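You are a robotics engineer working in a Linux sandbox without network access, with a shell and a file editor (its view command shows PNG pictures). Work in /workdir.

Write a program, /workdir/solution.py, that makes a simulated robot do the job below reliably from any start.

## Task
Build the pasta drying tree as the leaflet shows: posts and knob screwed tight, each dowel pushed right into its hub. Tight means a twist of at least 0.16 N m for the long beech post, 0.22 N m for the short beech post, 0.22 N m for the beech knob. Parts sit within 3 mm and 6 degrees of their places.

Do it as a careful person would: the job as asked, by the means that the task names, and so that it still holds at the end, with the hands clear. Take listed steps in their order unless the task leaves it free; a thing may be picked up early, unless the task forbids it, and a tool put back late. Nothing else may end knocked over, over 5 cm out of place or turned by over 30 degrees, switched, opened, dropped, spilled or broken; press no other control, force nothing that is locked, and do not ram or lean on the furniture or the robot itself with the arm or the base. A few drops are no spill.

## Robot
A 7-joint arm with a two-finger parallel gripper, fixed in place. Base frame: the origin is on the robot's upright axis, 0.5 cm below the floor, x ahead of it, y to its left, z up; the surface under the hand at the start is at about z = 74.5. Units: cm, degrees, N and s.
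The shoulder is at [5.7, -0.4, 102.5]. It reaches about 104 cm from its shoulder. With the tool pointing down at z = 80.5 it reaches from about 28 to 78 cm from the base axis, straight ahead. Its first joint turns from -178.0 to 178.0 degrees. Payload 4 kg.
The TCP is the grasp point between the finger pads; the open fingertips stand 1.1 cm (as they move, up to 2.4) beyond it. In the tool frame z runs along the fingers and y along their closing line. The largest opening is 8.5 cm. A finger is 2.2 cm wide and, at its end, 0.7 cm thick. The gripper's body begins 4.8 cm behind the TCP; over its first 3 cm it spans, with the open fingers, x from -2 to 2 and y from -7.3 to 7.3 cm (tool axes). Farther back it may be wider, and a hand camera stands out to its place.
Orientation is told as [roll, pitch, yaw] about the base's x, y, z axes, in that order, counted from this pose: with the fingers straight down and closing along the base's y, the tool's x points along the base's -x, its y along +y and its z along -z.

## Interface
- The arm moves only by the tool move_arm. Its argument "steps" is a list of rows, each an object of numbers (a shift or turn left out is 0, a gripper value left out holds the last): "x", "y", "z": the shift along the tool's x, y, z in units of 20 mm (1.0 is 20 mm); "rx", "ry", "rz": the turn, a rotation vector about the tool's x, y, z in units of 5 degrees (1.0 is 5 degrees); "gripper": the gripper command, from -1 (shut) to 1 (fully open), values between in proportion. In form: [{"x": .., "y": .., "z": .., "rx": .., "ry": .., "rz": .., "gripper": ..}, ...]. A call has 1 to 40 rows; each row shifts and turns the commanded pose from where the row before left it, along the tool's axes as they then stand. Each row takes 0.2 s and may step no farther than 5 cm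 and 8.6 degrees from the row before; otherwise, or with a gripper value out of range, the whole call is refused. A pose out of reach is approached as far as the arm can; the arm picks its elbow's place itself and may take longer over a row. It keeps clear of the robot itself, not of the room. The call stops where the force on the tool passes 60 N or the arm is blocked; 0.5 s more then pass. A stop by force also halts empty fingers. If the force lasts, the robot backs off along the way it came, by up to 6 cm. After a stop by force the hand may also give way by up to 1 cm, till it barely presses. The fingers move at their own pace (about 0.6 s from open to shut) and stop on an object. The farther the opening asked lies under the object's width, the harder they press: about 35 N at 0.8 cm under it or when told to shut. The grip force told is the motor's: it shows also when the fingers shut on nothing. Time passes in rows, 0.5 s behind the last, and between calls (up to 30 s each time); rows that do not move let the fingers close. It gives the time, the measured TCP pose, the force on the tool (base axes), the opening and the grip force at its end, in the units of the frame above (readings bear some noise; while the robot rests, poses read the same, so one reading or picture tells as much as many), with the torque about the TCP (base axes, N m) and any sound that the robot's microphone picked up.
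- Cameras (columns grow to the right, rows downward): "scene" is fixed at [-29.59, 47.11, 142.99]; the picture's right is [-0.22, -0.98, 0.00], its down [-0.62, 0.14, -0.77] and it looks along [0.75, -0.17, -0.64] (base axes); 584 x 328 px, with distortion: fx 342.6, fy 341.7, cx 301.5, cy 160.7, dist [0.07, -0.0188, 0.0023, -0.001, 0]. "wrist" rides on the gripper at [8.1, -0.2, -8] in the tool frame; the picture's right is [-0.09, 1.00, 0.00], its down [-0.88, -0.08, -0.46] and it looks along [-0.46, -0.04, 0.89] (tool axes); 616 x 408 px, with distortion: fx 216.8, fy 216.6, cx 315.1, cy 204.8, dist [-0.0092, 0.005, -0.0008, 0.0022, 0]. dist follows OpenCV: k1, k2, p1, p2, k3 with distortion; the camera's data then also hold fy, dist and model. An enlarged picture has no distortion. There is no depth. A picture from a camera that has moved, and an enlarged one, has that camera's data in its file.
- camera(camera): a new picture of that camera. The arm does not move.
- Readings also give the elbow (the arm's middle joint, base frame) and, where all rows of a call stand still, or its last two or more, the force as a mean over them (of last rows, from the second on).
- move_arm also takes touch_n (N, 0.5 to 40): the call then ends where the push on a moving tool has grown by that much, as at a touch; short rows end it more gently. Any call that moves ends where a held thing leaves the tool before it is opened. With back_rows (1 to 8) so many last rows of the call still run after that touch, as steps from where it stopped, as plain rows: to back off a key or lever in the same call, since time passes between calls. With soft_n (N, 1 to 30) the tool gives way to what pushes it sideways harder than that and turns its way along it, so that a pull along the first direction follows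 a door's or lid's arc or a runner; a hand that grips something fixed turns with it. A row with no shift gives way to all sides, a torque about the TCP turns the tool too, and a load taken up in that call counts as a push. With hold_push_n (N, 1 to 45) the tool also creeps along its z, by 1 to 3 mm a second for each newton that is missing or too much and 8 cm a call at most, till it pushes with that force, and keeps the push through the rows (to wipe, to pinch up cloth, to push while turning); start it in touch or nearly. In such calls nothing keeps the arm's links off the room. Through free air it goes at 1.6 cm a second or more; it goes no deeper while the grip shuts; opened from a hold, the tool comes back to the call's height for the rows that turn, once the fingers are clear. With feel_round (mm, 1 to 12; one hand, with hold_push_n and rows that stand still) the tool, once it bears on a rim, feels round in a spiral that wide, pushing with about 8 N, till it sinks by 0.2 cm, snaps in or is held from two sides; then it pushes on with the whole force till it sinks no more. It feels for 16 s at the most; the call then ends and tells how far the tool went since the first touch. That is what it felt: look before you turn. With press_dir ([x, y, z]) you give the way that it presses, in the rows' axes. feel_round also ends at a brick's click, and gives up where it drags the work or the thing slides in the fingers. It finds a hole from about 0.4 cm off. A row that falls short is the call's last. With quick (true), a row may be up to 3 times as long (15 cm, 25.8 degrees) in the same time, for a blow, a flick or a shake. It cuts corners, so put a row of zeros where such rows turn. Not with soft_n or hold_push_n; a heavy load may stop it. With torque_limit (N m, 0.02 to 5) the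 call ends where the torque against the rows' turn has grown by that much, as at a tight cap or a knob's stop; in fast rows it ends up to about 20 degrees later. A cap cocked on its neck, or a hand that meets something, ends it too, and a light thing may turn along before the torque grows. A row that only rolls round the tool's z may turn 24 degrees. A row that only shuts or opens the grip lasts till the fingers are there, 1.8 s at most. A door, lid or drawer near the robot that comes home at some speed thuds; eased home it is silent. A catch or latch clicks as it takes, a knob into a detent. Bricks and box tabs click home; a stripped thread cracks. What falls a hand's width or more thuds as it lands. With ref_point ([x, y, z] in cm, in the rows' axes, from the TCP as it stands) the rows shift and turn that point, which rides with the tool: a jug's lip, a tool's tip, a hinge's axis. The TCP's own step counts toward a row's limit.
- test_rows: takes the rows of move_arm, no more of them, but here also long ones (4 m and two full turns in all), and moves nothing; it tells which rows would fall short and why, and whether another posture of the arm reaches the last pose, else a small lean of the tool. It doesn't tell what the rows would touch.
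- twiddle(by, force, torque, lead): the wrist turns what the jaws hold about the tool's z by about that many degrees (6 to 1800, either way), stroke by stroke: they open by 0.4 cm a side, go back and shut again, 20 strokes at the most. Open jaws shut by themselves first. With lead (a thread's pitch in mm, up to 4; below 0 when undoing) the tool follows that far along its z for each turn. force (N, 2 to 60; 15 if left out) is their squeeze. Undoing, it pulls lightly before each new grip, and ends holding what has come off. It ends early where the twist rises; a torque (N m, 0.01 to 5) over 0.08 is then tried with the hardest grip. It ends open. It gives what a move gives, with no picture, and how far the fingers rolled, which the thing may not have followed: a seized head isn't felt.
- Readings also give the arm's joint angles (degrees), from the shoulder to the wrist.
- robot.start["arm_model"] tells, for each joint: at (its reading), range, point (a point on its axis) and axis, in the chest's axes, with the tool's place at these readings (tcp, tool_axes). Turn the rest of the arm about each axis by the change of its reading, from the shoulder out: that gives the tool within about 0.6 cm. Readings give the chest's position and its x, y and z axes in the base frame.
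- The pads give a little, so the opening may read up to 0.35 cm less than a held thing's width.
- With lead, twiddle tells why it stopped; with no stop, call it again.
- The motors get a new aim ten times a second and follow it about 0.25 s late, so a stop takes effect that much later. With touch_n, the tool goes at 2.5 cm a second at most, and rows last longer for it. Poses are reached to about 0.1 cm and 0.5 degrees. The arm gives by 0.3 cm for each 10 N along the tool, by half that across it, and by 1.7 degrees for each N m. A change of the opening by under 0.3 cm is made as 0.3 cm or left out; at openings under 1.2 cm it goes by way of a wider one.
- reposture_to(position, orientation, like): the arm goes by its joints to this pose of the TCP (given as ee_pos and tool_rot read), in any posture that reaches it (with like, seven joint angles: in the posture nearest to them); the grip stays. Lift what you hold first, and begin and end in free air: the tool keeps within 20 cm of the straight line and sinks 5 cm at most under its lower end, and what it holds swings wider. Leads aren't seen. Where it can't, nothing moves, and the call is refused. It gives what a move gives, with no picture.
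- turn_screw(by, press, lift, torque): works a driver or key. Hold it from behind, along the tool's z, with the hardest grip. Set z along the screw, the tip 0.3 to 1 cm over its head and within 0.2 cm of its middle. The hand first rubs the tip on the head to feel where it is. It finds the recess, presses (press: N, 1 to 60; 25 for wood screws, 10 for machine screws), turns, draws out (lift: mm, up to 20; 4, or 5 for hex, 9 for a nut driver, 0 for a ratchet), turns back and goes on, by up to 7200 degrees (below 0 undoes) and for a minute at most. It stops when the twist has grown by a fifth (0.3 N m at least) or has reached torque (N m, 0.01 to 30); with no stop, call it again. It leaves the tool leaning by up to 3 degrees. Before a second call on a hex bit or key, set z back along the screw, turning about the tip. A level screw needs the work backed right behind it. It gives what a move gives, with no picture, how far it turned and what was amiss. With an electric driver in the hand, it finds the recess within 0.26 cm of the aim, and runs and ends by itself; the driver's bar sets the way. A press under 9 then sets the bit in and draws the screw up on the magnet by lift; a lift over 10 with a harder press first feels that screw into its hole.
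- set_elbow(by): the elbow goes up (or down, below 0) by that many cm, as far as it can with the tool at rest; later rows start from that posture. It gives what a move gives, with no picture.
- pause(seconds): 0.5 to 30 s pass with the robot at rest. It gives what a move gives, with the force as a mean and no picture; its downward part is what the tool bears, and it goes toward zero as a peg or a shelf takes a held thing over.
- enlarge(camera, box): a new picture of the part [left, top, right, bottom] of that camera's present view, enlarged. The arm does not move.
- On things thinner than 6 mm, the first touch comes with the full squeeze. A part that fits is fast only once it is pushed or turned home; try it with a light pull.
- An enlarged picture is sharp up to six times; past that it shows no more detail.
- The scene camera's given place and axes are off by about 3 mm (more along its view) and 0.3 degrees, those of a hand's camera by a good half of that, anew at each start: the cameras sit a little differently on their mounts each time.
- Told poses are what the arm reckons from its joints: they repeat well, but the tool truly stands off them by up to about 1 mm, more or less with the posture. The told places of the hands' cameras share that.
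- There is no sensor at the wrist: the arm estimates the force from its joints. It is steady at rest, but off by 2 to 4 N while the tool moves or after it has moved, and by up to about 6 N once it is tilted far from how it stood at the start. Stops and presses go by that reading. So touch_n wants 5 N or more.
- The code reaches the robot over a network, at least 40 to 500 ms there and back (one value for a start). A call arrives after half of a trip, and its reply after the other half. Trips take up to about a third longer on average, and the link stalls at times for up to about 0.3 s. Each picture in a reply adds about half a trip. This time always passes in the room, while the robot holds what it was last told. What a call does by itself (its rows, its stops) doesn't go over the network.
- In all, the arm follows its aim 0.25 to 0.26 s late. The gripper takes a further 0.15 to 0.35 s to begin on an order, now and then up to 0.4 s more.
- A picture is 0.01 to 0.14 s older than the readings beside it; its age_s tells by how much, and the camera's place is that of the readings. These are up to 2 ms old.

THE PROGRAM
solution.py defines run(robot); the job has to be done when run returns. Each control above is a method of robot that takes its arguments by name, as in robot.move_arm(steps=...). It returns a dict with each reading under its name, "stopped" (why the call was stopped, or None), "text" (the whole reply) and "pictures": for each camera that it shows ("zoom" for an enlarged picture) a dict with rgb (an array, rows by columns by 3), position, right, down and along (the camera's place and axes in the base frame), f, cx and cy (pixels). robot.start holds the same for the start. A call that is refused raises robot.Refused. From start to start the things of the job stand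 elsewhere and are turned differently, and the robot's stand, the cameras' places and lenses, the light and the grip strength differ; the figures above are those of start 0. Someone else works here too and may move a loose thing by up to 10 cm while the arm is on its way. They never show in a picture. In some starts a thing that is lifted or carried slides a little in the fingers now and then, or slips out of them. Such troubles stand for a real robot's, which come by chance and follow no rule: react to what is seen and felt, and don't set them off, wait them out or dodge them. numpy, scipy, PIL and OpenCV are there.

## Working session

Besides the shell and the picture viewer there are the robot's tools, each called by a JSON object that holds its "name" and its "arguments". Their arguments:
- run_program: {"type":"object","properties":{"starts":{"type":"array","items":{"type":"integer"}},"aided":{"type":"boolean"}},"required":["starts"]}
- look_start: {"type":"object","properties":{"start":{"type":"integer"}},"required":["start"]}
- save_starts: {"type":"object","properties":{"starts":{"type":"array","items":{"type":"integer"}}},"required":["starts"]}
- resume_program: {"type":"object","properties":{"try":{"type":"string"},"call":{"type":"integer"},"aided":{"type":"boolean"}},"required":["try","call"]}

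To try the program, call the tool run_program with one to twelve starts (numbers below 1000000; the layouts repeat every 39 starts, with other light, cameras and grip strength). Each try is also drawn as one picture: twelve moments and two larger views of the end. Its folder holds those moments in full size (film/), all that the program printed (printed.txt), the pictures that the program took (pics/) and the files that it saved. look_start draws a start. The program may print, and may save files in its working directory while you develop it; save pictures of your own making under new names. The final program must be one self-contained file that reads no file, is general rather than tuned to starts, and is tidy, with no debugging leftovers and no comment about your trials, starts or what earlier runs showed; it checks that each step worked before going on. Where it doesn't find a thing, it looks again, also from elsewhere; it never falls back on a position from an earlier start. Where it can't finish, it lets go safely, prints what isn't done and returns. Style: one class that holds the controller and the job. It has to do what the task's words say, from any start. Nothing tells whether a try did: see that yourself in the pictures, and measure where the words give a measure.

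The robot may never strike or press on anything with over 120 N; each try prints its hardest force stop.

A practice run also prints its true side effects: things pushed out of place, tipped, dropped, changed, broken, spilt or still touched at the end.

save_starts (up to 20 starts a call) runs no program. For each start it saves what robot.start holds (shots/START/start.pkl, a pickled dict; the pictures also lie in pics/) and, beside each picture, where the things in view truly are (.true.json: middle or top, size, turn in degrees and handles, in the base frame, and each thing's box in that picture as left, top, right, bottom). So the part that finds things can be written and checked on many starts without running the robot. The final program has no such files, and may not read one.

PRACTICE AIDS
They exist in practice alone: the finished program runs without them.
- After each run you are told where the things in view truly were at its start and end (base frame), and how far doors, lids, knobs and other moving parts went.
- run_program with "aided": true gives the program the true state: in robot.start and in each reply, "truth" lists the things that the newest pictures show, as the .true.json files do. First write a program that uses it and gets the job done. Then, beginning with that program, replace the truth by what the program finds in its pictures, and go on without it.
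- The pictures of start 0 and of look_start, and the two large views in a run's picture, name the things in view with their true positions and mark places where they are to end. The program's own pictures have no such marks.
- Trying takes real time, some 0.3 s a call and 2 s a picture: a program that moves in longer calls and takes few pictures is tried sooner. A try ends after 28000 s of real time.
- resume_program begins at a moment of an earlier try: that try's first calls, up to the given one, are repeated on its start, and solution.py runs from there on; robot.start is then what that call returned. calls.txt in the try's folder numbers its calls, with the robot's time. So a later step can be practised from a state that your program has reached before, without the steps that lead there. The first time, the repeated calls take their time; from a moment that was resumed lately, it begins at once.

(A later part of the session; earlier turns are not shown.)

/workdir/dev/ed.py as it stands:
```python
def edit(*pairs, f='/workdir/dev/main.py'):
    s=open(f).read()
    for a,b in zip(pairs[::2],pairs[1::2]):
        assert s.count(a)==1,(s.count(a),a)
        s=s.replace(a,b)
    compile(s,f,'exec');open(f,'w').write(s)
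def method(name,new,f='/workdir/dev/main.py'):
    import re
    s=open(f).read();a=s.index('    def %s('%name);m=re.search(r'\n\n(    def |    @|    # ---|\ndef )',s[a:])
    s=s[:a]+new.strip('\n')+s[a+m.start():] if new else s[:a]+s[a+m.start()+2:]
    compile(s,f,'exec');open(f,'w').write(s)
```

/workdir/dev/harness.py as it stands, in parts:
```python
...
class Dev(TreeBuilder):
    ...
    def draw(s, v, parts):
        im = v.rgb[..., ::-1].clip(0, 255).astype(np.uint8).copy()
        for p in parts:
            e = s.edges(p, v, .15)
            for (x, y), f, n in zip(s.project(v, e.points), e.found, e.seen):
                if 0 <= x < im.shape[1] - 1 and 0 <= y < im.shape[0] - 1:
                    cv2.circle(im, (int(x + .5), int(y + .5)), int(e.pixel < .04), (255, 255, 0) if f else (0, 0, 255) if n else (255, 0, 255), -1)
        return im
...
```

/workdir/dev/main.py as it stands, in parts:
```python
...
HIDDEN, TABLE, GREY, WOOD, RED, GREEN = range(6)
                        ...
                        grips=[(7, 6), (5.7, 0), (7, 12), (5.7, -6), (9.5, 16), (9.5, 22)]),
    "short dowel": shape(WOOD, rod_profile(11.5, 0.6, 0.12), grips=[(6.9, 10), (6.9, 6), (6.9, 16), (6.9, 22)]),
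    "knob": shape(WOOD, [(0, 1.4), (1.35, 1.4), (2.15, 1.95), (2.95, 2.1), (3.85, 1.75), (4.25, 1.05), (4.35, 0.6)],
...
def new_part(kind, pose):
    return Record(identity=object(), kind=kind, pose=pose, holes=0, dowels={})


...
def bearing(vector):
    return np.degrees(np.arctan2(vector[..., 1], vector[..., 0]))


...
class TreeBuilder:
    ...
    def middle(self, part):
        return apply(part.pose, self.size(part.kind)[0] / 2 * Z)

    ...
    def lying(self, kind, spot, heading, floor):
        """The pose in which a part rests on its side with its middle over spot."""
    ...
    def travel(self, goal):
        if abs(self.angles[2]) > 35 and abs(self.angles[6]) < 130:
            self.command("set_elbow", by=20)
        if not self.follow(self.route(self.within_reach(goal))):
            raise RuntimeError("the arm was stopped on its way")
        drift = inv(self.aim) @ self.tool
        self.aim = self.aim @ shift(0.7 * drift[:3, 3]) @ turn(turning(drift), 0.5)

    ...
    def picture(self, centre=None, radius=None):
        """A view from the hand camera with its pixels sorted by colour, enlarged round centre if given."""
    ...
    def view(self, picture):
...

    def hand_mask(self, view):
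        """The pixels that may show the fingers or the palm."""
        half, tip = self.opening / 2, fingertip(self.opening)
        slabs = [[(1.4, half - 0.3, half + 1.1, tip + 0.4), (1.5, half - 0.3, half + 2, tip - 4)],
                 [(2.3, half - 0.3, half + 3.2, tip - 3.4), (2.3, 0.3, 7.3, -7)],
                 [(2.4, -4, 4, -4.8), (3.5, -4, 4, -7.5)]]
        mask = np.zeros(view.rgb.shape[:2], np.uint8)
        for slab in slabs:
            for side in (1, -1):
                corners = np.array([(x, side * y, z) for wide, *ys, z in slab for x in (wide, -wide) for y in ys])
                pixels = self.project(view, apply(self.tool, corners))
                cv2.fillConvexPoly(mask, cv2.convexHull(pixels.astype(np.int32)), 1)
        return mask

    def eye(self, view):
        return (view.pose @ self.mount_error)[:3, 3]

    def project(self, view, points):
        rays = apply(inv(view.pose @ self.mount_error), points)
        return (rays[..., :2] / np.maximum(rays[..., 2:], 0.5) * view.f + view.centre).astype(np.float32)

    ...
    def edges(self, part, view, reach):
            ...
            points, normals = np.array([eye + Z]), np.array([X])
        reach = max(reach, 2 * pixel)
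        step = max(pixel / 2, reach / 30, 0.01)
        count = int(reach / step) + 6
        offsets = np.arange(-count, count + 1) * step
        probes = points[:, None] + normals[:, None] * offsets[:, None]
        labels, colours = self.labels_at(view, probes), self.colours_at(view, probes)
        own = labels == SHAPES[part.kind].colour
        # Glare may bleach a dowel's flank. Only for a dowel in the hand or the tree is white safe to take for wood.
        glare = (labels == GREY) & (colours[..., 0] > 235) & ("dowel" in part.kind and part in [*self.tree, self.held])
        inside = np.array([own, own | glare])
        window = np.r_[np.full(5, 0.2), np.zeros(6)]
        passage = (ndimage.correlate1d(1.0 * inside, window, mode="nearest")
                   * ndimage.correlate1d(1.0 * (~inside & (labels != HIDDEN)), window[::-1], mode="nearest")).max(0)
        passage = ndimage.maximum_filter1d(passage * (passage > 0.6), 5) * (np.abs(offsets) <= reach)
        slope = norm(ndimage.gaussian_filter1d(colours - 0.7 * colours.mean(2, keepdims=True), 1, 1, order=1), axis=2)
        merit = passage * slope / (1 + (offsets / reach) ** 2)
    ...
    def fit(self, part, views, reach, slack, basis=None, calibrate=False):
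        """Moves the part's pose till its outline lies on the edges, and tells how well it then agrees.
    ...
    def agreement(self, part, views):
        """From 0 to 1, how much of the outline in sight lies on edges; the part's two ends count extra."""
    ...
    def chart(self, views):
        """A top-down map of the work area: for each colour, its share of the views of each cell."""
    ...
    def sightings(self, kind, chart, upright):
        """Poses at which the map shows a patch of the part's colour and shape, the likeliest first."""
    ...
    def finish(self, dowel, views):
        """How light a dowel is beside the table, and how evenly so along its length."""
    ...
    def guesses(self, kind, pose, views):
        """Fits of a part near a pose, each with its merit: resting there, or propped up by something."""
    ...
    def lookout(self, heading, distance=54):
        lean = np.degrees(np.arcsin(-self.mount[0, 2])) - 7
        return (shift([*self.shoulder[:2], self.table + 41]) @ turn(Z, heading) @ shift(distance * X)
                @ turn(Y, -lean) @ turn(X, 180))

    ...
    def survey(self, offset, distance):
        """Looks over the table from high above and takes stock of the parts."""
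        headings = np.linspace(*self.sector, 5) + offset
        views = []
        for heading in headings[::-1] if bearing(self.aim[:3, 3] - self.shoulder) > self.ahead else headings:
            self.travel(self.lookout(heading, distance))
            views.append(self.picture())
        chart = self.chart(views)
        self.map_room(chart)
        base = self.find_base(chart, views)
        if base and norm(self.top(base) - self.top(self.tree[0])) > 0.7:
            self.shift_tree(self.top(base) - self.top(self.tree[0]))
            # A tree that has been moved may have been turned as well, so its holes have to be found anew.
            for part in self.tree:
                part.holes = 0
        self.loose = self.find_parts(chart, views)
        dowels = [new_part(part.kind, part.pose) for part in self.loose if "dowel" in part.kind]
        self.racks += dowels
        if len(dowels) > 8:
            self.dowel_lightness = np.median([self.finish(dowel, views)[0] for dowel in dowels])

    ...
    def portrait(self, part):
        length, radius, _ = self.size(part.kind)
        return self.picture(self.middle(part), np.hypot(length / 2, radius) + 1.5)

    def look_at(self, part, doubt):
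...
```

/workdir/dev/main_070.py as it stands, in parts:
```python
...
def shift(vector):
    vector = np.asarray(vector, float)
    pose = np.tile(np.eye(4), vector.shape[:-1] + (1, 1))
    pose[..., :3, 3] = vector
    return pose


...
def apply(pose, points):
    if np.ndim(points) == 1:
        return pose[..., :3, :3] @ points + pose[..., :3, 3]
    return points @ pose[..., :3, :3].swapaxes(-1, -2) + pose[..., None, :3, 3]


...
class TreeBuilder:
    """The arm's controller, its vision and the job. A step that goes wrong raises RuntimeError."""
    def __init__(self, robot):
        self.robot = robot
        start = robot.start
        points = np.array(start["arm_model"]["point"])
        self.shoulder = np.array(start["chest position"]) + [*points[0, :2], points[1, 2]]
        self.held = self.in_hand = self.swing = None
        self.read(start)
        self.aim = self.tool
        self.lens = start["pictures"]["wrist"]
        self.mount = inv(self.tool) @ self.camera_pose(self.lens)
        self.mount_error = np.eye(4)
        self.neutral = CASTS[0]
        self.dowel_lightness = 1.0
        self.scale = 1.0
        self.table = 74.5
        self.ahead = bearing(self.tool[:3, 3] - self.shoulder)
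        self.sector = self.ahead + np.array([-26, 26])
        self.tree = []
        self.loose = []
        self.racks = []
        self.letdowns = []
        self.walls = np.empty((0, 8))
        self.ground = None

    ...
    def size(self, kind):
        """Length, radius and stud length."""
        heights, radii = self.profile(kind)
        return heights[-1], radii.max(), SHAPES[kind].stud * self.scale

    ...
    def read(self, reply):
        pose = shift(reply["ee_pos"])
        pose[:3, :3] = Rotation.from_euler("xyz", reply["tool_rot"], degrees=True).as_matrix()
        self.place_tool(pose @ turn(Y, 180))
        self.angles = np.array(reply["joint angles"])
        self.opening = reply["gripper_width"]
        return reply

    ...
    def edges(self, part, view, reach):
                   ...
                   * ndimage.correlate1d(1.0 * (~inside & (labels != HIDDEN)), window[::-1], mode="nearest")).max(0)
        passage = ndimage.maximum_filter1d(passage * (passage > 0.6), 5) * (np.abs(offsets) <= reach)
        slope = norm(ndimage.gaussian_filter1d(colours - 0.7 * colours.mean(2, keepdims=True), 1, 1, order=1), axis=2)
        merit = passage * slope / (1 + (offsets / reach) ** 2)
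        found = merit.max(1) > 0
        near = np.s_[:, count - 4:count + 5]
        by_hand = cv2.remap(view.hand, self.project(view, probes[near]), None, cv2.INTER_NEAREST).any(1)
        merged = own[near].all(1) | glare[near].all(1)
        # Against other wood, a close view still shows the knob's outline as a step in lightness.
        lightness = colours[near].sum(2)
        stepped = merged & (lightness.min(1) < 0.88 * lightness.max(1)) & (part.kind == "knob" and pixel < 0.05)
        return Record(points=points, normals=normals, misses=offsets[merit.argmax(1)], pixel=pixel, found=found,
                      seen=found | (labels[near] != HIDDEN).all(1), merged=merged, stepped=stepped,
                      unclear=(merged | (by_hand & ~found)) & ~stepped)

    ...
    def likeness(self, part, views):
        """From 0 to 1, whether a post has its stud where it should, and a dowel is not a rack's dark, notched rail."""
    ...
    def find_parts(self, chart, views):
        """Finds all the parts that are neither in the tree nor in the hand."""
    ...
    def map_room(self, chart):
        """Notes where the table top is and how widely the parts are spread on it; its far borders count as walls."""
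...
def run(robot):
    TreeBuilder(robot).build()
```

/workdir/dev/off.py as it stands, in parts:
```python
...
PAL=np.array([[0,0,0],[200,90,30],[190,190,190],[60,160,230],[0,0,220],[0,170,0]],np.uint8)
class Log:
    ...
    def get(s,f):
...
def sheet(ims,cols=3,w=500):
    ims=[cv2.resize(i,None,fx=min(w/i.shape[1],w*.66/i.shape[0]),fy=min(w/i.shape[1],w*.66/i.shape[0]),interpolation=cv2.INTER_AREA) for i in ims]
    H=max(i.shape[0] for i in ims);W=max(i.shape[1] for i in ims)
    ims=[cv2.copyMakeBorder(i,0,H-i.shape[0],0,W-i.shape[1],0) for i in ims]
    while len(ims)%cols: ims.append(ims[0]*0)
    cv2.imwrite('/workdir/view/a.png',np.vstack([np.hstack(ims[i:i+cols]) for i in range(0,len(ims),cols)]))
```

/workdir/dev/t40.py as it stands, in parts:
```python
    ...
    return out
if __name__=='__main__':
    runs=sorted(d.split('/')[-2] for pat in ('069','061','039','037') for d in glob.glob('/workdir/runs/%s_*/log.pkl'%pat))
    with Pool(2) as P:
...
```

```bash
cd /workdir && cp dev/main.py solution.py; grep -v '^$' runs/071_start5469/printed.txt | cut -c1-200; cat > dev/t41.py <<'E'
from off import *
import json
L=Log('071_start5469'); f=[f for f in L.fits if f['kind']=='survey'][0]
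b,_,V,_=L.get(f)
def load(n,op=8.5):
    p='/workdir/runs/070_start5469/pics/%03d_zoom'%n; j=json.load(open(p+'.json')); j['rgb']=cv2.imread(p+'.png')[...,::-1]; b.opening=op; return b.view(j)
T=np.array([25.8,55.45,75.5])
def report(V,show=False):
    ch=b.chart(V); c=[]
    for pose in b.sightings('short dowel',ch,False):
        if norm(pose[:3,3]-T)<20:
            for m,p in b.guesses('short dowel',pose,V):
                W=sorted(V,key=lambda v:norm(b.eye(v)-b.middle(p)))[:3]
                c.append((m,p,b.agreement(p,W),b.finish(p,W)))
    c.sort(key=lambda x:-x[0])
    for m,p,a,fi in [x for i,x in enumerate(c) if i<7 or norm(b.middle(x[1])-T)<1.5]: print('  m %.2f agree %.2f light %.2f even %.2f'%(m,a,*fi),b.middle(p),'%.0f'%bearing(p.pose[:3,2]),'<<<'*bool(norm(b.middle(p)-T)<1.5))
    p=new_part('short dowel',b.lying('short dowel',T,13,T[2]-.6)); W=sorted(V,key=lambda v:norm(b.eye(v)-T))[:3]
    print('  true: agree %.2f'%b.agreement(p,W),b.finish(p,W)); ims=[]
    for v in W:
        x,y=b.project(v,T[None])[0].astype(int); s=np.s_[max(y-45,0):y+45,max(x-65,0):x+65]
        ims+=[cv2.resize(i[s],None,fx=3,fy=3,interpolation=0) for i in (v.rgb[...,::-1].astype(np.uint8),PAL[v.labels])]
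    return ims
if __name__=='__main__':
    print(b.neutral,b.dowel_lightness); ims=[]
    for ns in ((35,37,40,42,45),(395,397,399,401,403)):
        print(ns); ims+=report([load(n) for n in ns])
    sheet(ims,6,270)
E
cd dev; python t41.py
```

```text
== get_bearings call 0 t 0 real 0
   #5 t10 fit base 0.42 d [0.35 0.25 0.2 ] [0. 0. 0.] ERR [15.28 32.91  1.21] tilt 0/0.0 S 1.006/0.976
   #5 t10 fit base 0.98 d [-0.27 -1.2   0.  ] [0. 0. 0.] ERR [-0.34  0.56  0.94] tilt 0/0.0 S 0.964/0.976
   #9 t19 fit base 1.00 d [ 0.35 -0.68 -0.19] [0. 0. 0.] ERR [ 0.01 -0.12  0.75] tilt 0/0.0 S 0.962/0.976
   #12 t27 fit base 1.00 d [-0.04  0.14 -0.31] [0. 0. 0.] ERR [-0.04  0.02  0.45] tilt 0/0.0 S 0.971/0.976
   #14 t30 fit base 0.97 d [ 0.01 -0.01 -0.13] [0. 0. 0.] ERR [-0.03  0.01  0.33] tilt 0/0.0 S 0.976/0.976
   #16 t36 fit base 0.98 d [-0.   -0.01 -0.03] [0. 0. 0.] ERR [-0.03  0.    0.3 ] tilt 0/0.0 S 0.978/0.976
   #18 t40 fit base 0.98 d [-0.   -0.    0.02] [0. 0. 0.] ERR [-0.03 -0.    0.33] tilt 0/0.0 S 0.978/0.976
   #21 t49 move_arm [48.15 32.69 78.08] F [0. 1. 2.] q [38 47  0 87  0 45  0] ["stopped in row 18: the force on the tool changed by as much as was asked; the commanded pose now lies on the row's line,
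   #22 t50 move_arm [48.16 32.69 78.08] F [-1.  0.  8.] q [38 47  0 87  0 45  0] []
   #24 t54 fit base 0.97 d [ 0. -0.  0.] [0. 0. 0.] ERR [-0.03 -0.    0.1 ] tilt 0/0.0 S 0.979/0.976
   #24 t54 fit base 0.97 d [-0. -0.  0.] [0. 0. 0.] ERR [-0.03 -0.    0.1 ] tilt 0/0.0 S 0.979/0.976
   #25 t59 at [ 59.6   7.6 114.2] off [-0.05 -0.02  0.43] [ 0.2 -0.1 -0.3] q [14 18  9 71 -4 73  3] [ 8 18  0 70  0 73  1]
   #34 t70 fit base 0.96 d [ 0.06 -0.05  0.  ] [0. 0. 0.] ERR [0.01 0.15 0.1 ] tilt 0/0.0 S 0.979/0.976
   #34 t70 survey 12 missing {'short dowel': 4}
   #44 t95 fit base 0.95 d [ 0.05 -0.09  0.  ] [0. 0. 0.] ERR [-0.    0.11  0.1 ] tilt 0/0.0 S 0.979/0.976
   #44 t95 survey 15 missing {'short dowel': 1}
   #54 t120 fit base 0.95 d [ 0.06 -0.03  0.  ] [0. 0. 0.] ERR [0.01 0.17 0.1 ] tilt 0/0.0 S 0.979/0.976
   #54 t120 survey 16 missing {}
END calls 54 t 120 real 98 mount [-0.08 -0.1   0.08] [-0.05  0.02  0.02] [0. 0.]
[0. 0.] 1.0
(35, 37, 40, 42, 45)
  m 0.81 agree 0.81 light 1.15 even 0.98 [23.76 64.85 75.6 ] 13 
  m 0.69 agree 0.69 light 1.18 even 0.99 [24.39 61.78 75.6 ] 13 
  m 0.63 agree 0.70 light 1.18 even 0.99 [24.42 61.77 75.69] 13 
  m 0.61 agree 0.61 light 1.17 even 0.98 [23.01 67.94 75.6 ] 13 
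  m 0.57 agree 0.57 light 1.12 even 0.98 [25.07 58.72 75.6 ] 13 
  m 0.55 agree 0.55 light 1.08 even 0.96 [34.75 49.15 75.59] 35 
  m 0.54 agree 0.61 light 1.16 even 0.98 [23.   67.93 75.57] 13 
  m 0.48 agree 0.48 light 1.15 even 0.99 [25.78 55.62 75.59] 13 <<<
  m 0.32 agree 0.39 light 1.08 even 0.99 [25.89 55.27 76.44] 17 <<<
  true: agree 0.46 (np.float32(1.103685), np.float32(0.9881627))
(395, 397, 399, 401, 403)
  m 0.61 agree 0.71 light 0.85 even 0.87 [21.73 58.84 75.52] 102 
  m 0.59 agree 0.69 light 0.88 even 0.85 [20.86 62.8  75.53] 103 
  m 0.58 agree 0.76 light 0.85 even 0.87 [21.65 58.88 74.81] 102 
  m 0.56 agree 0.74 light 0.87 even 0.85 [20.75 62.9  74.75] 102 
  m 0.56 agree 0.74 light 0.87 even 0.85 [20.77 62.9  74.81] 102 
  m 0.53 agree 0.72 light 0.87 even 0.86 [20.59 63.12 74.25] 103 
  m 0.51 agree 0.72 light 0.88 even 0.78 [28.26 60.32 75.51] 102 
  true: agree 0.54 (np.float32(1.1302295), np.float32(0.97718775))
```

View /workdir/view/a.png

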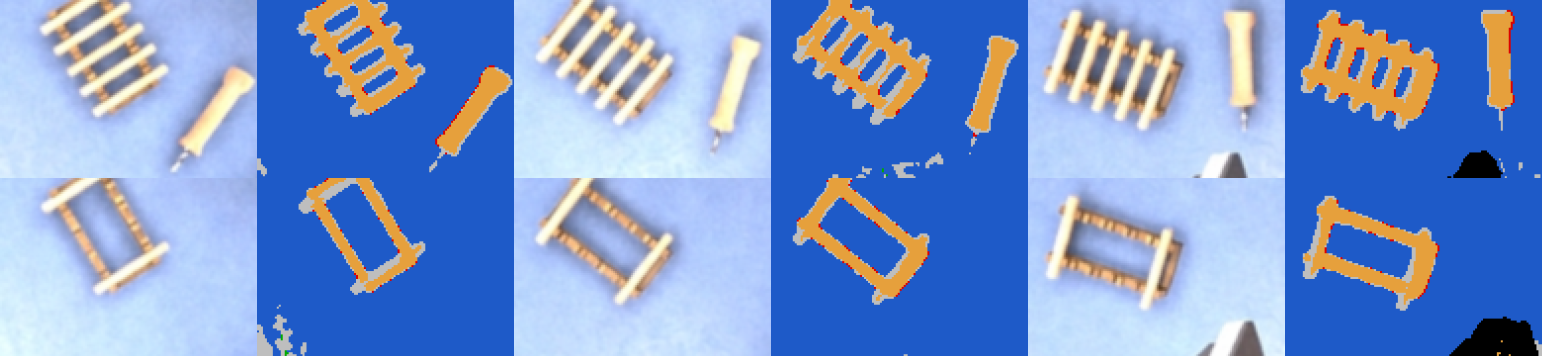

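```bash
cd /workdir/dev; cat > t42.py <<'E'
from t41 import *
ims=[]
for n in (254,392,431,529):
    v=load(n); ims+=[v.rgb[...,::-1].astype(np.uint8),PAL[v.labels]]
for n in (401,397):
    v=load(n); ims+=[v.rgb[...,::-1].astype(np.uint8),PAL[v.labels]]
sheet(ims,4,400)
v=load(395); x,y=b.project(v,T[None])[0].astype(int); print(v.rgb[y,x-9:x+10].round().astype(int).T)
E
python t42.py
```

```text
[[119 124 134 150 169 195 226 246 253 255 255 255 254 249 237 218 207 198 184]
 [134 139 148 160 175 196 224 244 252 254 255 253 249 239 218 188 170 158 150]
 [173 179 186 194 200 209 226 239 242 242 240 235 225 209 182 150 133 129 132]]
```

View /workdir/view/a.png

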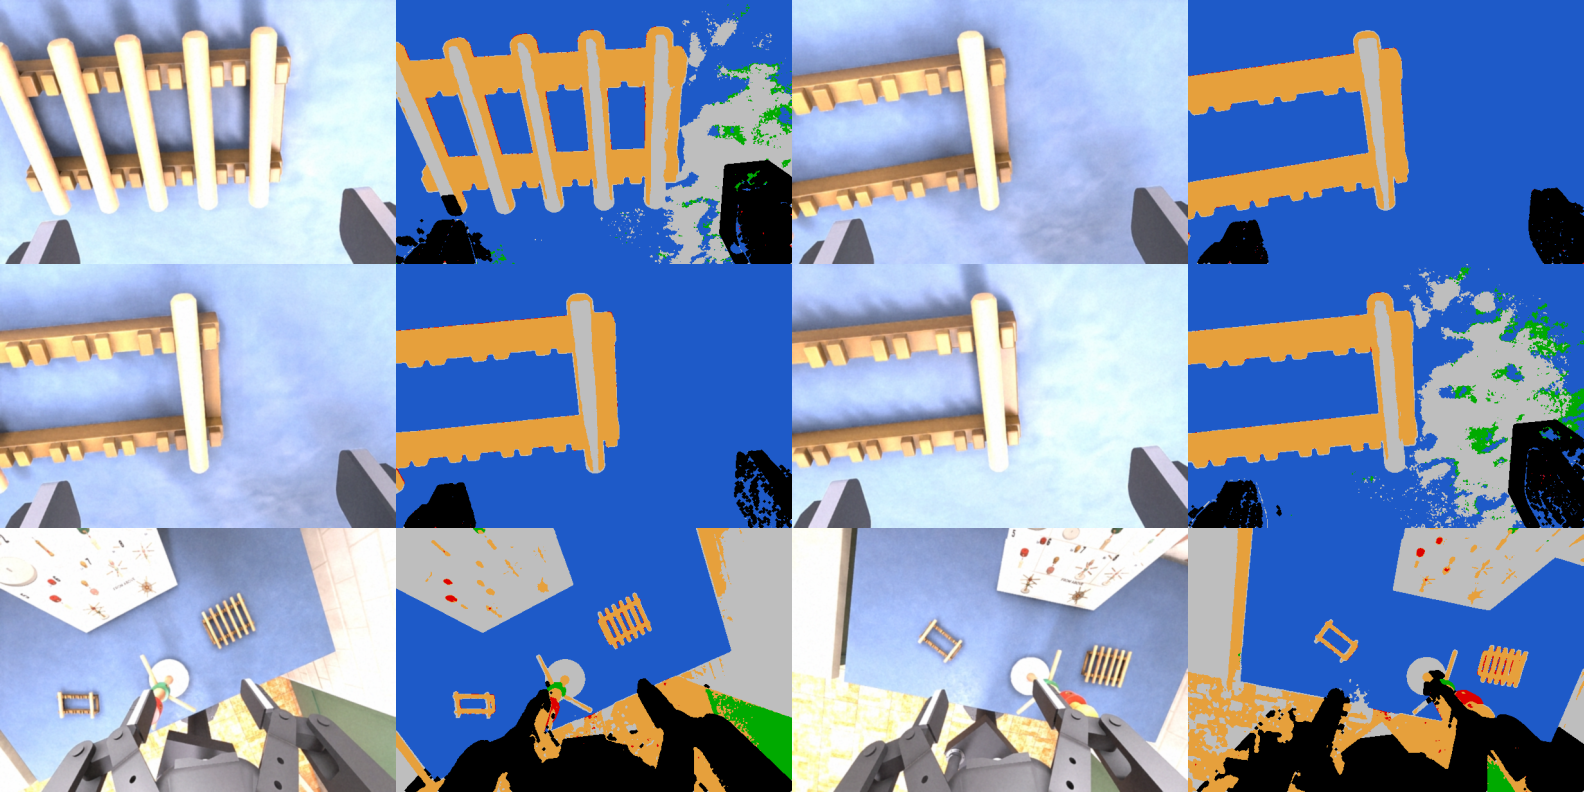

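```bash
cd /workdir/dev && cmp main.py main_070.py && python - <<'E'
from ed import *
edit('''    def hand_mask(self, view):''','''    def unbleach(self, view):
        """Takes narrow streaks of cream for wood, as strong light bleaches the top of a dowel on the table."""
        width = int(2 * view.f / (self.eye(view)[2] - self.table))
        cream = (view.labels == GREY) & (view.rgb[..., 0] > view.rgb[..., 2] + 3)
        broad = ndimage.maximum_filter(ndimage.minimum_filter(cream, width), 2 * width)
        view.labels[cream & ~broad & (view.rgb[..., 0] > 235)] = WOOD
        return view

    def hand_mask(self, view):''',
'''            self.travel(self.lookout(heading, distance))
            views.append(self.picture())
''','''            self.travel(self.lookout(heading, distance))
            views.append(self.unbleach(self.picture()))
''',
'''        return self.picture(self.middle(part), np.hypot(length / 2, radius) + 1.5)
''','''        view = self.picture(self.middle(part), np.hypot(length / 2, radius) + 1.5)
        return self.unbleach(view) if "dowel" in part.kind and part in self.loose else view
''')
E
cat > t43.py <<'E'
from t41 import *
b.dowel_lightness=1.15
for ns in ((35,37,40,42,45),(395,397,399,401,403),(519,521,523,525,527)):
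    print(ns); report([b.unbleach(load(n)) for n in ns])
ims=[]
for n,c,op in ((254,(25.1,58.6),8.5),(259,(25.1,58.6),2.5),(392,(23.1,67.7),8.5),(431,(23.1,67.7),8.5),(435,(23.1,67.7),2.5),(529,(25.8,55.45),8.5)):
    o=[]
    for u in (0,1):
        v=load(n,op); u and b.unbleach(v); p=new_part('short dowel',b.lying('short dowel',c,13,75.0)); o+=['%.2f'%b.fit(p,[v],1.1,[.4,.4,.1,.8,.8,3.2]),b.middle(p)]
    print(n,*o); ims+=[b.draw(v,[p]),PAL[v.labels]]
sheet(ims,4,400)
E
python t43.py
```

```text
(35, 37, 40, 42, 45)
  m 0.86 agree 0.86 light 1.15 even 0.98 [23.74 64.85 75.6 ] 13 
  m 0.86 agree 0.86 light 1.13 even 0.98 [25.13 58.74 75.61] 13 
  m 0.85 agree 0.85 light 1.18 even 0.99 [24.41 61.78 75.6 ] 13 
  m 0.83 agree 0.83 light 1.17 even 0.98 [23.03 67.94 75.6 ] 13 
  m 0.76 agree 0.83 light 1.17 even 0.98 [23.04 67.91 75.69] 13 
  m 0.76 agree 0.76 light 1.15 even 0.99 [25.78 55.65 75.6 ] 13 <<<
  m 0.57 agree 0.57 light 1.08 even 0.98 [35.84 50.01 75.59] 38 
  true: agree 0.67 (np.float32(1.103685), np.float32(0.9881627))
(395, 397, 399, 401, 403)
  m 0.81 agree 0.81 light 1.17 even 0.98 [23.1  67.81 75.61] 13 
  m 0.77 agree 0.77 light 1.14 even 0.98 [25.86 55.56 75.6 ] 13 <<<
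  m 0.73 agree 0.80 light 1.17 even 0.98 [23.13 67.76 75.75] 13 
  m 0.53 agree 0.62 light 1.15 even 0.97 [22.63 68.64 74.24] 13 
  m 0.52 agree 0.68 light 0.85 even 0.87 [21.73 58.85 75.53] 102 
  m 0.51 agree 0.68 light 0.88 even 0.85 [20.86 62.79 75.54] 103 
  m 0.49 agree 0.75 light 0.85 even 0.87 [21.65 58.88 74.77] 102 
  true: agree 0.72 (np.float32(1.1302295), np.float32(0.97718775))
(519, 521, 523, 525, 527)
  m 0.79 agree 0.79 light 1.13 even 0.99 [25.86 55.55 75.6 ] 13 <<<
  m 0.64 agree 0.73 light 0.90 even 0.91 [20.76 62.96 75.39] 103 
  m 0.57 agree 0.74 light 0.87 even 0.87 [27.36 64.27 75.36] 102 
  m 0.56 agree 0.75 light 0.90 even 0.91 [20.63 63.08 74.27] 103 
  m 0.55 agree 0.68 light 0.87 even 0.90 [21.65 58.99 75.45] 102 
  m 0.54 agree 0.73 light 0.87 even 0.90 [21.61 58.95 74.83] 103 
  m 0.53 agree 0.70 light 0.89 even 0.85 [28.22 60.38 75.46] 103 
  true: agree 0.76 (np.float32(1.1190426), np.float32(0.9879451))
254 0.52 [25.12 58.54 75.59] 0.64 [25.12 58.54 75.58]
259 0.63 [25.08 58.5  75.59] 0.72 [25.08 58.5  75.61]
392 0.63 [23.17 67.61 75.57] 0.74 [23.17 67.61 75.58]
431 0.62 [23.18 67.6  75.57] 0.75 [23.18 67.6  75.58]
435 0.52 [23.22 67.58 75.58] 0.57 [23.21 67.58 75.6 ]
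529 0.43 [25.84 55.4  75.59] 0.57 [25.84 55.4  75.57]
```

View /workdir/view/a.png

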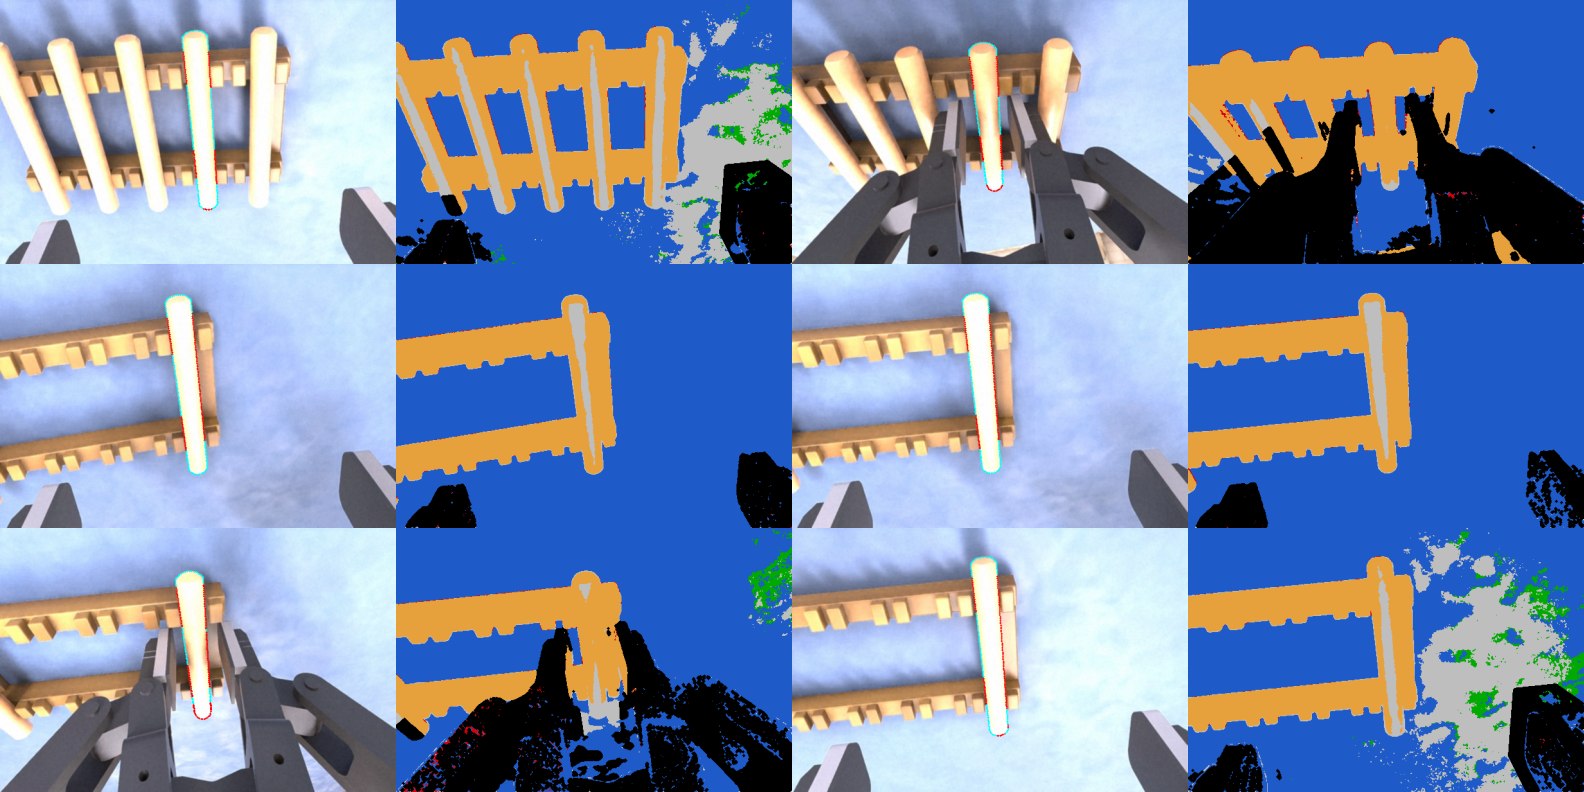

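```bash
cd /workdir/dev && python - <<'E'
from ed import *
method('unbleach','''
    def unbleach(self, view):
        """Takes narrow streaks of cream or white for wood, as strong light bleaches the top of a dowel on the table."""
        width = int(2 * view.f / (self.eye(view)[2] - self.table))
        pale = (view.labels == GREY) & (view.rgb[..., 0] > view.rgb[..., 2] - 2)
        broad = ndimage.maximum_filter(ndimage.uniform_filter(1.0 * pale, 2 * width) > 0.6, 3 * width)
        view.labels[pale & ~broad & (view.rgb[..., 0] > 235)] = WOOD
        return view
''')
edit('''a close view still shows the knob's outline as a step in lightness.''','''a close view still shows a loose part's outline as a step in lightness.''',
'''& (part.kind == "knob" and pixel < 0.05)''','''& (part in self.loose)''')
E
sed -i "s/o+=\['%.2f'%b.fit/b.loose=[p]; o+=['%.2f'%b.fit/" t43.py; python t43.py | grep -E "<<<|^[0-9(]"
cat > t44.py <<'E'
# first survey of each unaided run: old against new program, judged by the saved true places
from off import *
import json
from multiprocessing import Pool
OLD={}; exec(open('/workdir/dev/main_070.py').read(),OLD)
L=Log('071_start5469'); F=[f for f in L.fits if f['kind']=='survey'][0]
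def truth(l):
    d=json.load(open('/workdir/shots/%d/pics/000_scene.true.json'%l)); return d if isinstance(d,list) else d['things']
def one(run):
    b,_,_,_=L.get(F); T=truth(int(run.split('start')[1])%39); base=[t for t in T if 'base' in t['name']][0]
    c=lambda t:np.array(t.get('centre') or t.get('middle'))
    b.scale=base['size'][0]/17; b.table=c(base)[2]-1.7*b.scale+.05; b.mount_error=np.eye(4); b.loose=[]; b.tree=[new_part('base',shift([*c(base)[:2],b.table]))]; b.opening=8.5
    b.ahead=bearing(c(base)-b.shoulder)
    P=[]
    for f in sorted(glob.glob('/workdir/runs/%s/pics/0[0-5]?_zoom.json'%run)):
        j=json.load(open(f)); j['rgb']=cv2.imread(f[:-4]+'png')[...,::-1]; P.append(j)
    high=[p['position'][2]>b.table+42 for p in P]; i=high.index(False); k=high.index(True,i)
    b.neutral=np.median(b.view(P[i]).tint,(0,1)); o=run+' n%s clip %.2f'%(b.neutral,(P[i]['rgb'].max(2)>252).mean())
    V=[b.view(p) for p in P[k:k+5]]
    for new in (0,1):
        if new:
            was=[v.labels.copy() for v in V]; V=[b.unbleach(v) for v in V]; ch=sum((w!=v.labels).sum() for w,v in zip(was,V)); o+=' changed %d'%ch
        ch=b.chart(V); b.map_room(ch); found=TreeBuilder.find_parts(b,ch,V); good=[];bad=0
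        for p in found:
            if p.kind=='knob': continue
            Ln,_,st=b.size(p.kind); m=apply(p.pose,(Ln+st)/2*Z)
            d=min([norm(m-c(t)) for t in T if t['name'].replace('beech ','')==p.kind]+[9])
            W=sorted(V,key=lambda v:norm(b.eye(v)-m))[:3]
            if d<.8: good.append(b.agreement(p,W)*b.likeness(p,W))
            else: bad+=1
        o+=' | ok %d bad %d min %.2f'%(len(good),bad,min(good))
    return o
if __name__=='__main__':
    runs=sorted(d.split('/')[-1] for pat in sys.argv[1:] for d in glob.glob('/workdir/runs/%s_*'%pat))
    with Pool(2) as P:
        for o in P.imap(one,runs): print(o,flush=True)
E
OMP_NUM_THREADS=1 timeout 560 python t44.py 070 065 064 063
```

```text
(35, 37, 40, 42, 45)
  m 0.77 agree 0.77 light 1.15 even 0.99 [25.77 55.65 75.6 ] 13 <<<
(395, 397, 399, 401, 403)
  m 0.76 agree 0.76 light 1.14 even 0.98 [25.83 55.54 75.6 ] 13 <<<
(519, 521, 523, 525, 527)
  m 0.79 agree 0.79 light 1.13 even 0.99 [25.86 55.55 75.6 ] 13 <<<
254 0.60 [25.12 58.54 75.59] 0.92 [25.12 58.54 75.59]
259 0.76 [25.08 58.5  75.59] 0.91 [25.09 58.5  75.6 ]
392 0.74 [23.17 67.61 75.57] 0.89 [23.17 67.61 75.58]
431 0.73 [23.18 67.6  75.57] 0.89 [23.18 67.6  75.59]
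435 0.66 [23.22 67.58 75.58] 0.86 [23.21 67.58 75.59]
529 0.51 [25.84 55.4  75.59] 0.84 [25.85 55.4  75.59]
063_start1950 n[ 0.09 -0.06] clip 0.17 | ok 15 bad 0 min 0.75 changed 408 | ok 15 bad 0 min 0.75
063_start1992 n[0.03 0.05] clip 0.04 | ok 15 bad 0 min 0.78 changed 91 | ok 15 bad 0 min 0.78
063_start2034 n[ 0.02 -0.08] clip 0.05 | ok 14 bad 1 min 0.76 changed 241 | ok 14 bad 1 min 0.76
063_start2076 n[0.09 0.03] clip 0.16 | ok 15 bad 0 min 0.80 changed 1163 | ok 15 bad 0 min 0.80
063_start2118 n[ 0.02 -0.08] clip 0.00 | ok 15 bad 0 min 0.84 changed 124 | ok 15 bad 0 min 0.84
063_start2160 n[ 0.06 -0.15] clip 0.00 | ok 15 bad 0 min 0.66 changed 0 | ok 15 bad 0 min 0.66
063_start2202 n[0.09 0.03] clip 0.00 | ok 14 bad 1 min 0.81 changed 250 | ok 14 bad 1 min 0.81
063_start2244 n[-0.04 -0.11] clip 0.00 | ok 15 bad 0 min 0.82 changed 12 | ok 15 bad 0 min 0.82
063_start2286 n[-0.05 -0.09] clip 0.00 | ok 15 bad 0 min 0.78 changed 1473 | ok 15 bad 0 min 0.78
063_start2328 n[-0.   -0.01] clip 0.00 | ok 15 bad 0 min 0.77 changed 50 | ok 15 bad 0 min 0.77
063_start2370 n[-0.01  0.01] clip 0.01 | ok 15 bad 0 min 0.69 changed 208 | ok 15 bad 0 min 0.69
063_start2412 n[0.06 0.02] clip 0.00 | ok 15 bad 0 min 0.79 changed 63 | ok 15 bad 0 min 0.79
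064_start2731 n[-0.03 -0.03] clip 0.00 | ok 15 bad 0 min 0.83 changed 689 | ok 15 bad 0 min 0.83
064_start2773 n[0.05 0.  ] clip 0.09 | ok 15 bad 0 min 0.83 changed 210 | ok 15 bad 0 min 0.83
064_start2815 n[-0.05 -0.02] clip 0.13 | ok 15 bad 0 min 0.70 changed 567 | ok 15 bad 0 min 0.70
064_start2857 n[ 0.09 -0.1 ] clip 0.00 | ok 15 bad 0 min 0.82 changed 3555 | ok 15 bad 0 min 0.82
064_start2899 n[ 0.04 -0.01] clip 0.00 | ok 14 bad 1 min 0.69 changed 0 | ok 14 bad 1 min 0.69
064_start2941 n[ 0.   -0.02] clip 0.00 | ok 15 bad 0 min 0.78 changed 160 | ok 15 bad 0 min 0.78
064_start2983 n[ 0.11 -0.12] clip 0.54 | ok 15 bad 0 min 0.79 changed 903 | ok 15 bad 0 min 0.79
064_start3025 n[ 0.02 -0.02] clip 0.18 | ok 15 bad 0 min 0.80 changed 394 | ok 15 bad 0 min 0.80
064_start3067 n[-0.02  0.06] clip 0.00 | ok 14 bad 1 min 0.80 changed 12 | ok 14 bad 1 min 0.80
064_start3109 n[-0.01 -0.09] clip 0.05 | ok 15 bad 0 min 0.78 changed 109 | ok 15 bad 0 min 0.78
064_start3151 n[ 0.05 -0.01] clip 0.00 | ok 15 bad 0 min 0.77 changed 289 | ok 15 bad 0 min 0.77
064_start3193 n[ 0.08 -0.02] clip 0.00 | ok 15 bad 0 min 0.70 changed 73 | ok 15 bad 0 min 0.70
065_start3902 n[-0.02 -0.03] clip 0.00 | ok 15 bad 0 min 0.77 changed 117 | ok 15 bad 0 min 0.77
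065_start3944 n[ 0.03 -0.07] clip 0.00 | ok 15 bad 0 min 0.76 changed 1219 | ok 15 bad 0 min 0.76
065_start3986 n[0.06 0.07] clip 0.00 | ok 15 bad 0 min 0.82 changed 237 | ok 15 bad 0 min 0.82
065_start4028 n[ 0.09 -0.11] clip 0.02 | ok 15 bad 0 min 0.68 changed 183 | ok 15 bad 0 min 0.68
065_start4073 n[0.09 0.06] clip 0.72 | ok 12 bad 3 min 0.65 changed 3 | ok 12 bad 3 min 0.65
065_start4115 n[-0.02 -0.06] clip 0.00 | ok 15 bad 0 min 0.83 changed 0 | ok 15 bad 0 min 0.83
065_start4160 n[ 0.15 -0.02] clip 0.74 | ok 15 bad 0 min 0.77 changed 23 | ok 15 bad 0 min 0.77
065_start4202 n[-0.08 -0.03] clip 0.00 | ok 15 bad 0 min 0.77 changed 0 | ok 15 bad 0 min 0.77
065_start4244 n[0.08 0.04] clip 0.00 | ok 15 bad 0 min 0.80 changed 6 | ok 15 bad 0 min 0.80
065_start4286 n[ 0.12 -0.06] clip 0.00 | ok 15 bad 0 min 0.75 changed 645 | ok 15 bad 0 min 0.75
065_start4327 n[ 0.   -0.04] clip 0.84 | ok 14 bad 1 min 0.80 changed 2121 | ok 14 bad 1 min 0.80
065_start4367 n[-0.05 -0.01] clip 0.00 | ok 15 bad 0 min 0.74 changed 313 | ok 15 bad 0 min 0.74
070_start5003 n[-0.02 -0.04] clip 0.01 | ok 15 bad 0 min 0.68 changed 161 | ok 15 bad 0 min 0.68
070_start5046 n[0.03 0.  ] clip 0.00 | ok 15 bad 0 min 0.64 changed 543 | ok 15 bad 0 min 0.64
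070_start5089 n[-0.06 -0.06] clip 0.01 | ok 15 bad 0 min 0.71 changed 1470 | ok 15 bad 0 min 0.71
070_start5129 n[-0.05 -0.11] clip 0.04 | ok 15 bad 0 min 0.70 changed 118 | ok 15 bad 0 min 0.70
070_start5171 n[ 0.01 -0.03] clip 0.00 | ok 15 bad 0 min 0.74 changed 0 | ok 15 bad 0 min 0.74
070_start5214 n[-0.01 -0.03] clip 0.00 | ok 15 bad 0 min 0.81 changed 2531 | ok 15 bad 0 min 0.81
070_start5257 n[ 0.07 -0.06] clip 0.21 | ok 15 bad 0 min 0.76 changed 768 | ok 15 bad 0 min 0.76
070_start5297 n[0.03 0.01] clip 0.00 | ok 15 bad 0 min 0.81 changed 3 | ok 15 bad 0 min 0.81
070_start5340 n[ 0.   -0.06] clip 0.00 | ok 15 bad 0 min 0.78 changed 0 | ok 15 bad 0 min 0.78
070_start5383 n[-0.02  0.06] clip 0.06 | ok 15 bad 0 min 0.80 changed 648 | ok 15 bad 0 min 0.80
070_start5424 n[0.08 0.01] clip 0.00 | ok 15 bad 0 min 0.82 changed 593 | ok 15 bad 0 min 0.82
070_start5469 n[0. 0.] clip 0.92 | ok 14 bad 0 min 0.57 changed 4171 | ok 15 bad 0 min 0.75
```

```bash
cd /workdir/dev && python - <<'E'
from ed import *
edit('''# Glare may bleach a dowel's flank. Only for a dowel in the hand or the tree is white safe to take for wood.''',
'''# Glare may bleach the flank of a dowel in the hand or the tree, so its edge is also sought beyond any white.''')
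E
cd .. && cp dev/main.py solution.py && cp dev/main.py dev/main_072.py && awk 'length>120' solution.py; python -m py_compile solution.py; python -c "print([(s,s%39) for s in (6010,6051,6091,6133,6174,6217,6261,6303,6346,6390,6433)])"
```

```text
[(6010, 4), (6051, 6), (6091, 7), (6133, 10), (6174, 12), (6217, 16), (6261, 21), (6303, 24), (6346, 28), (6390, 33), (6433, 37)]
```

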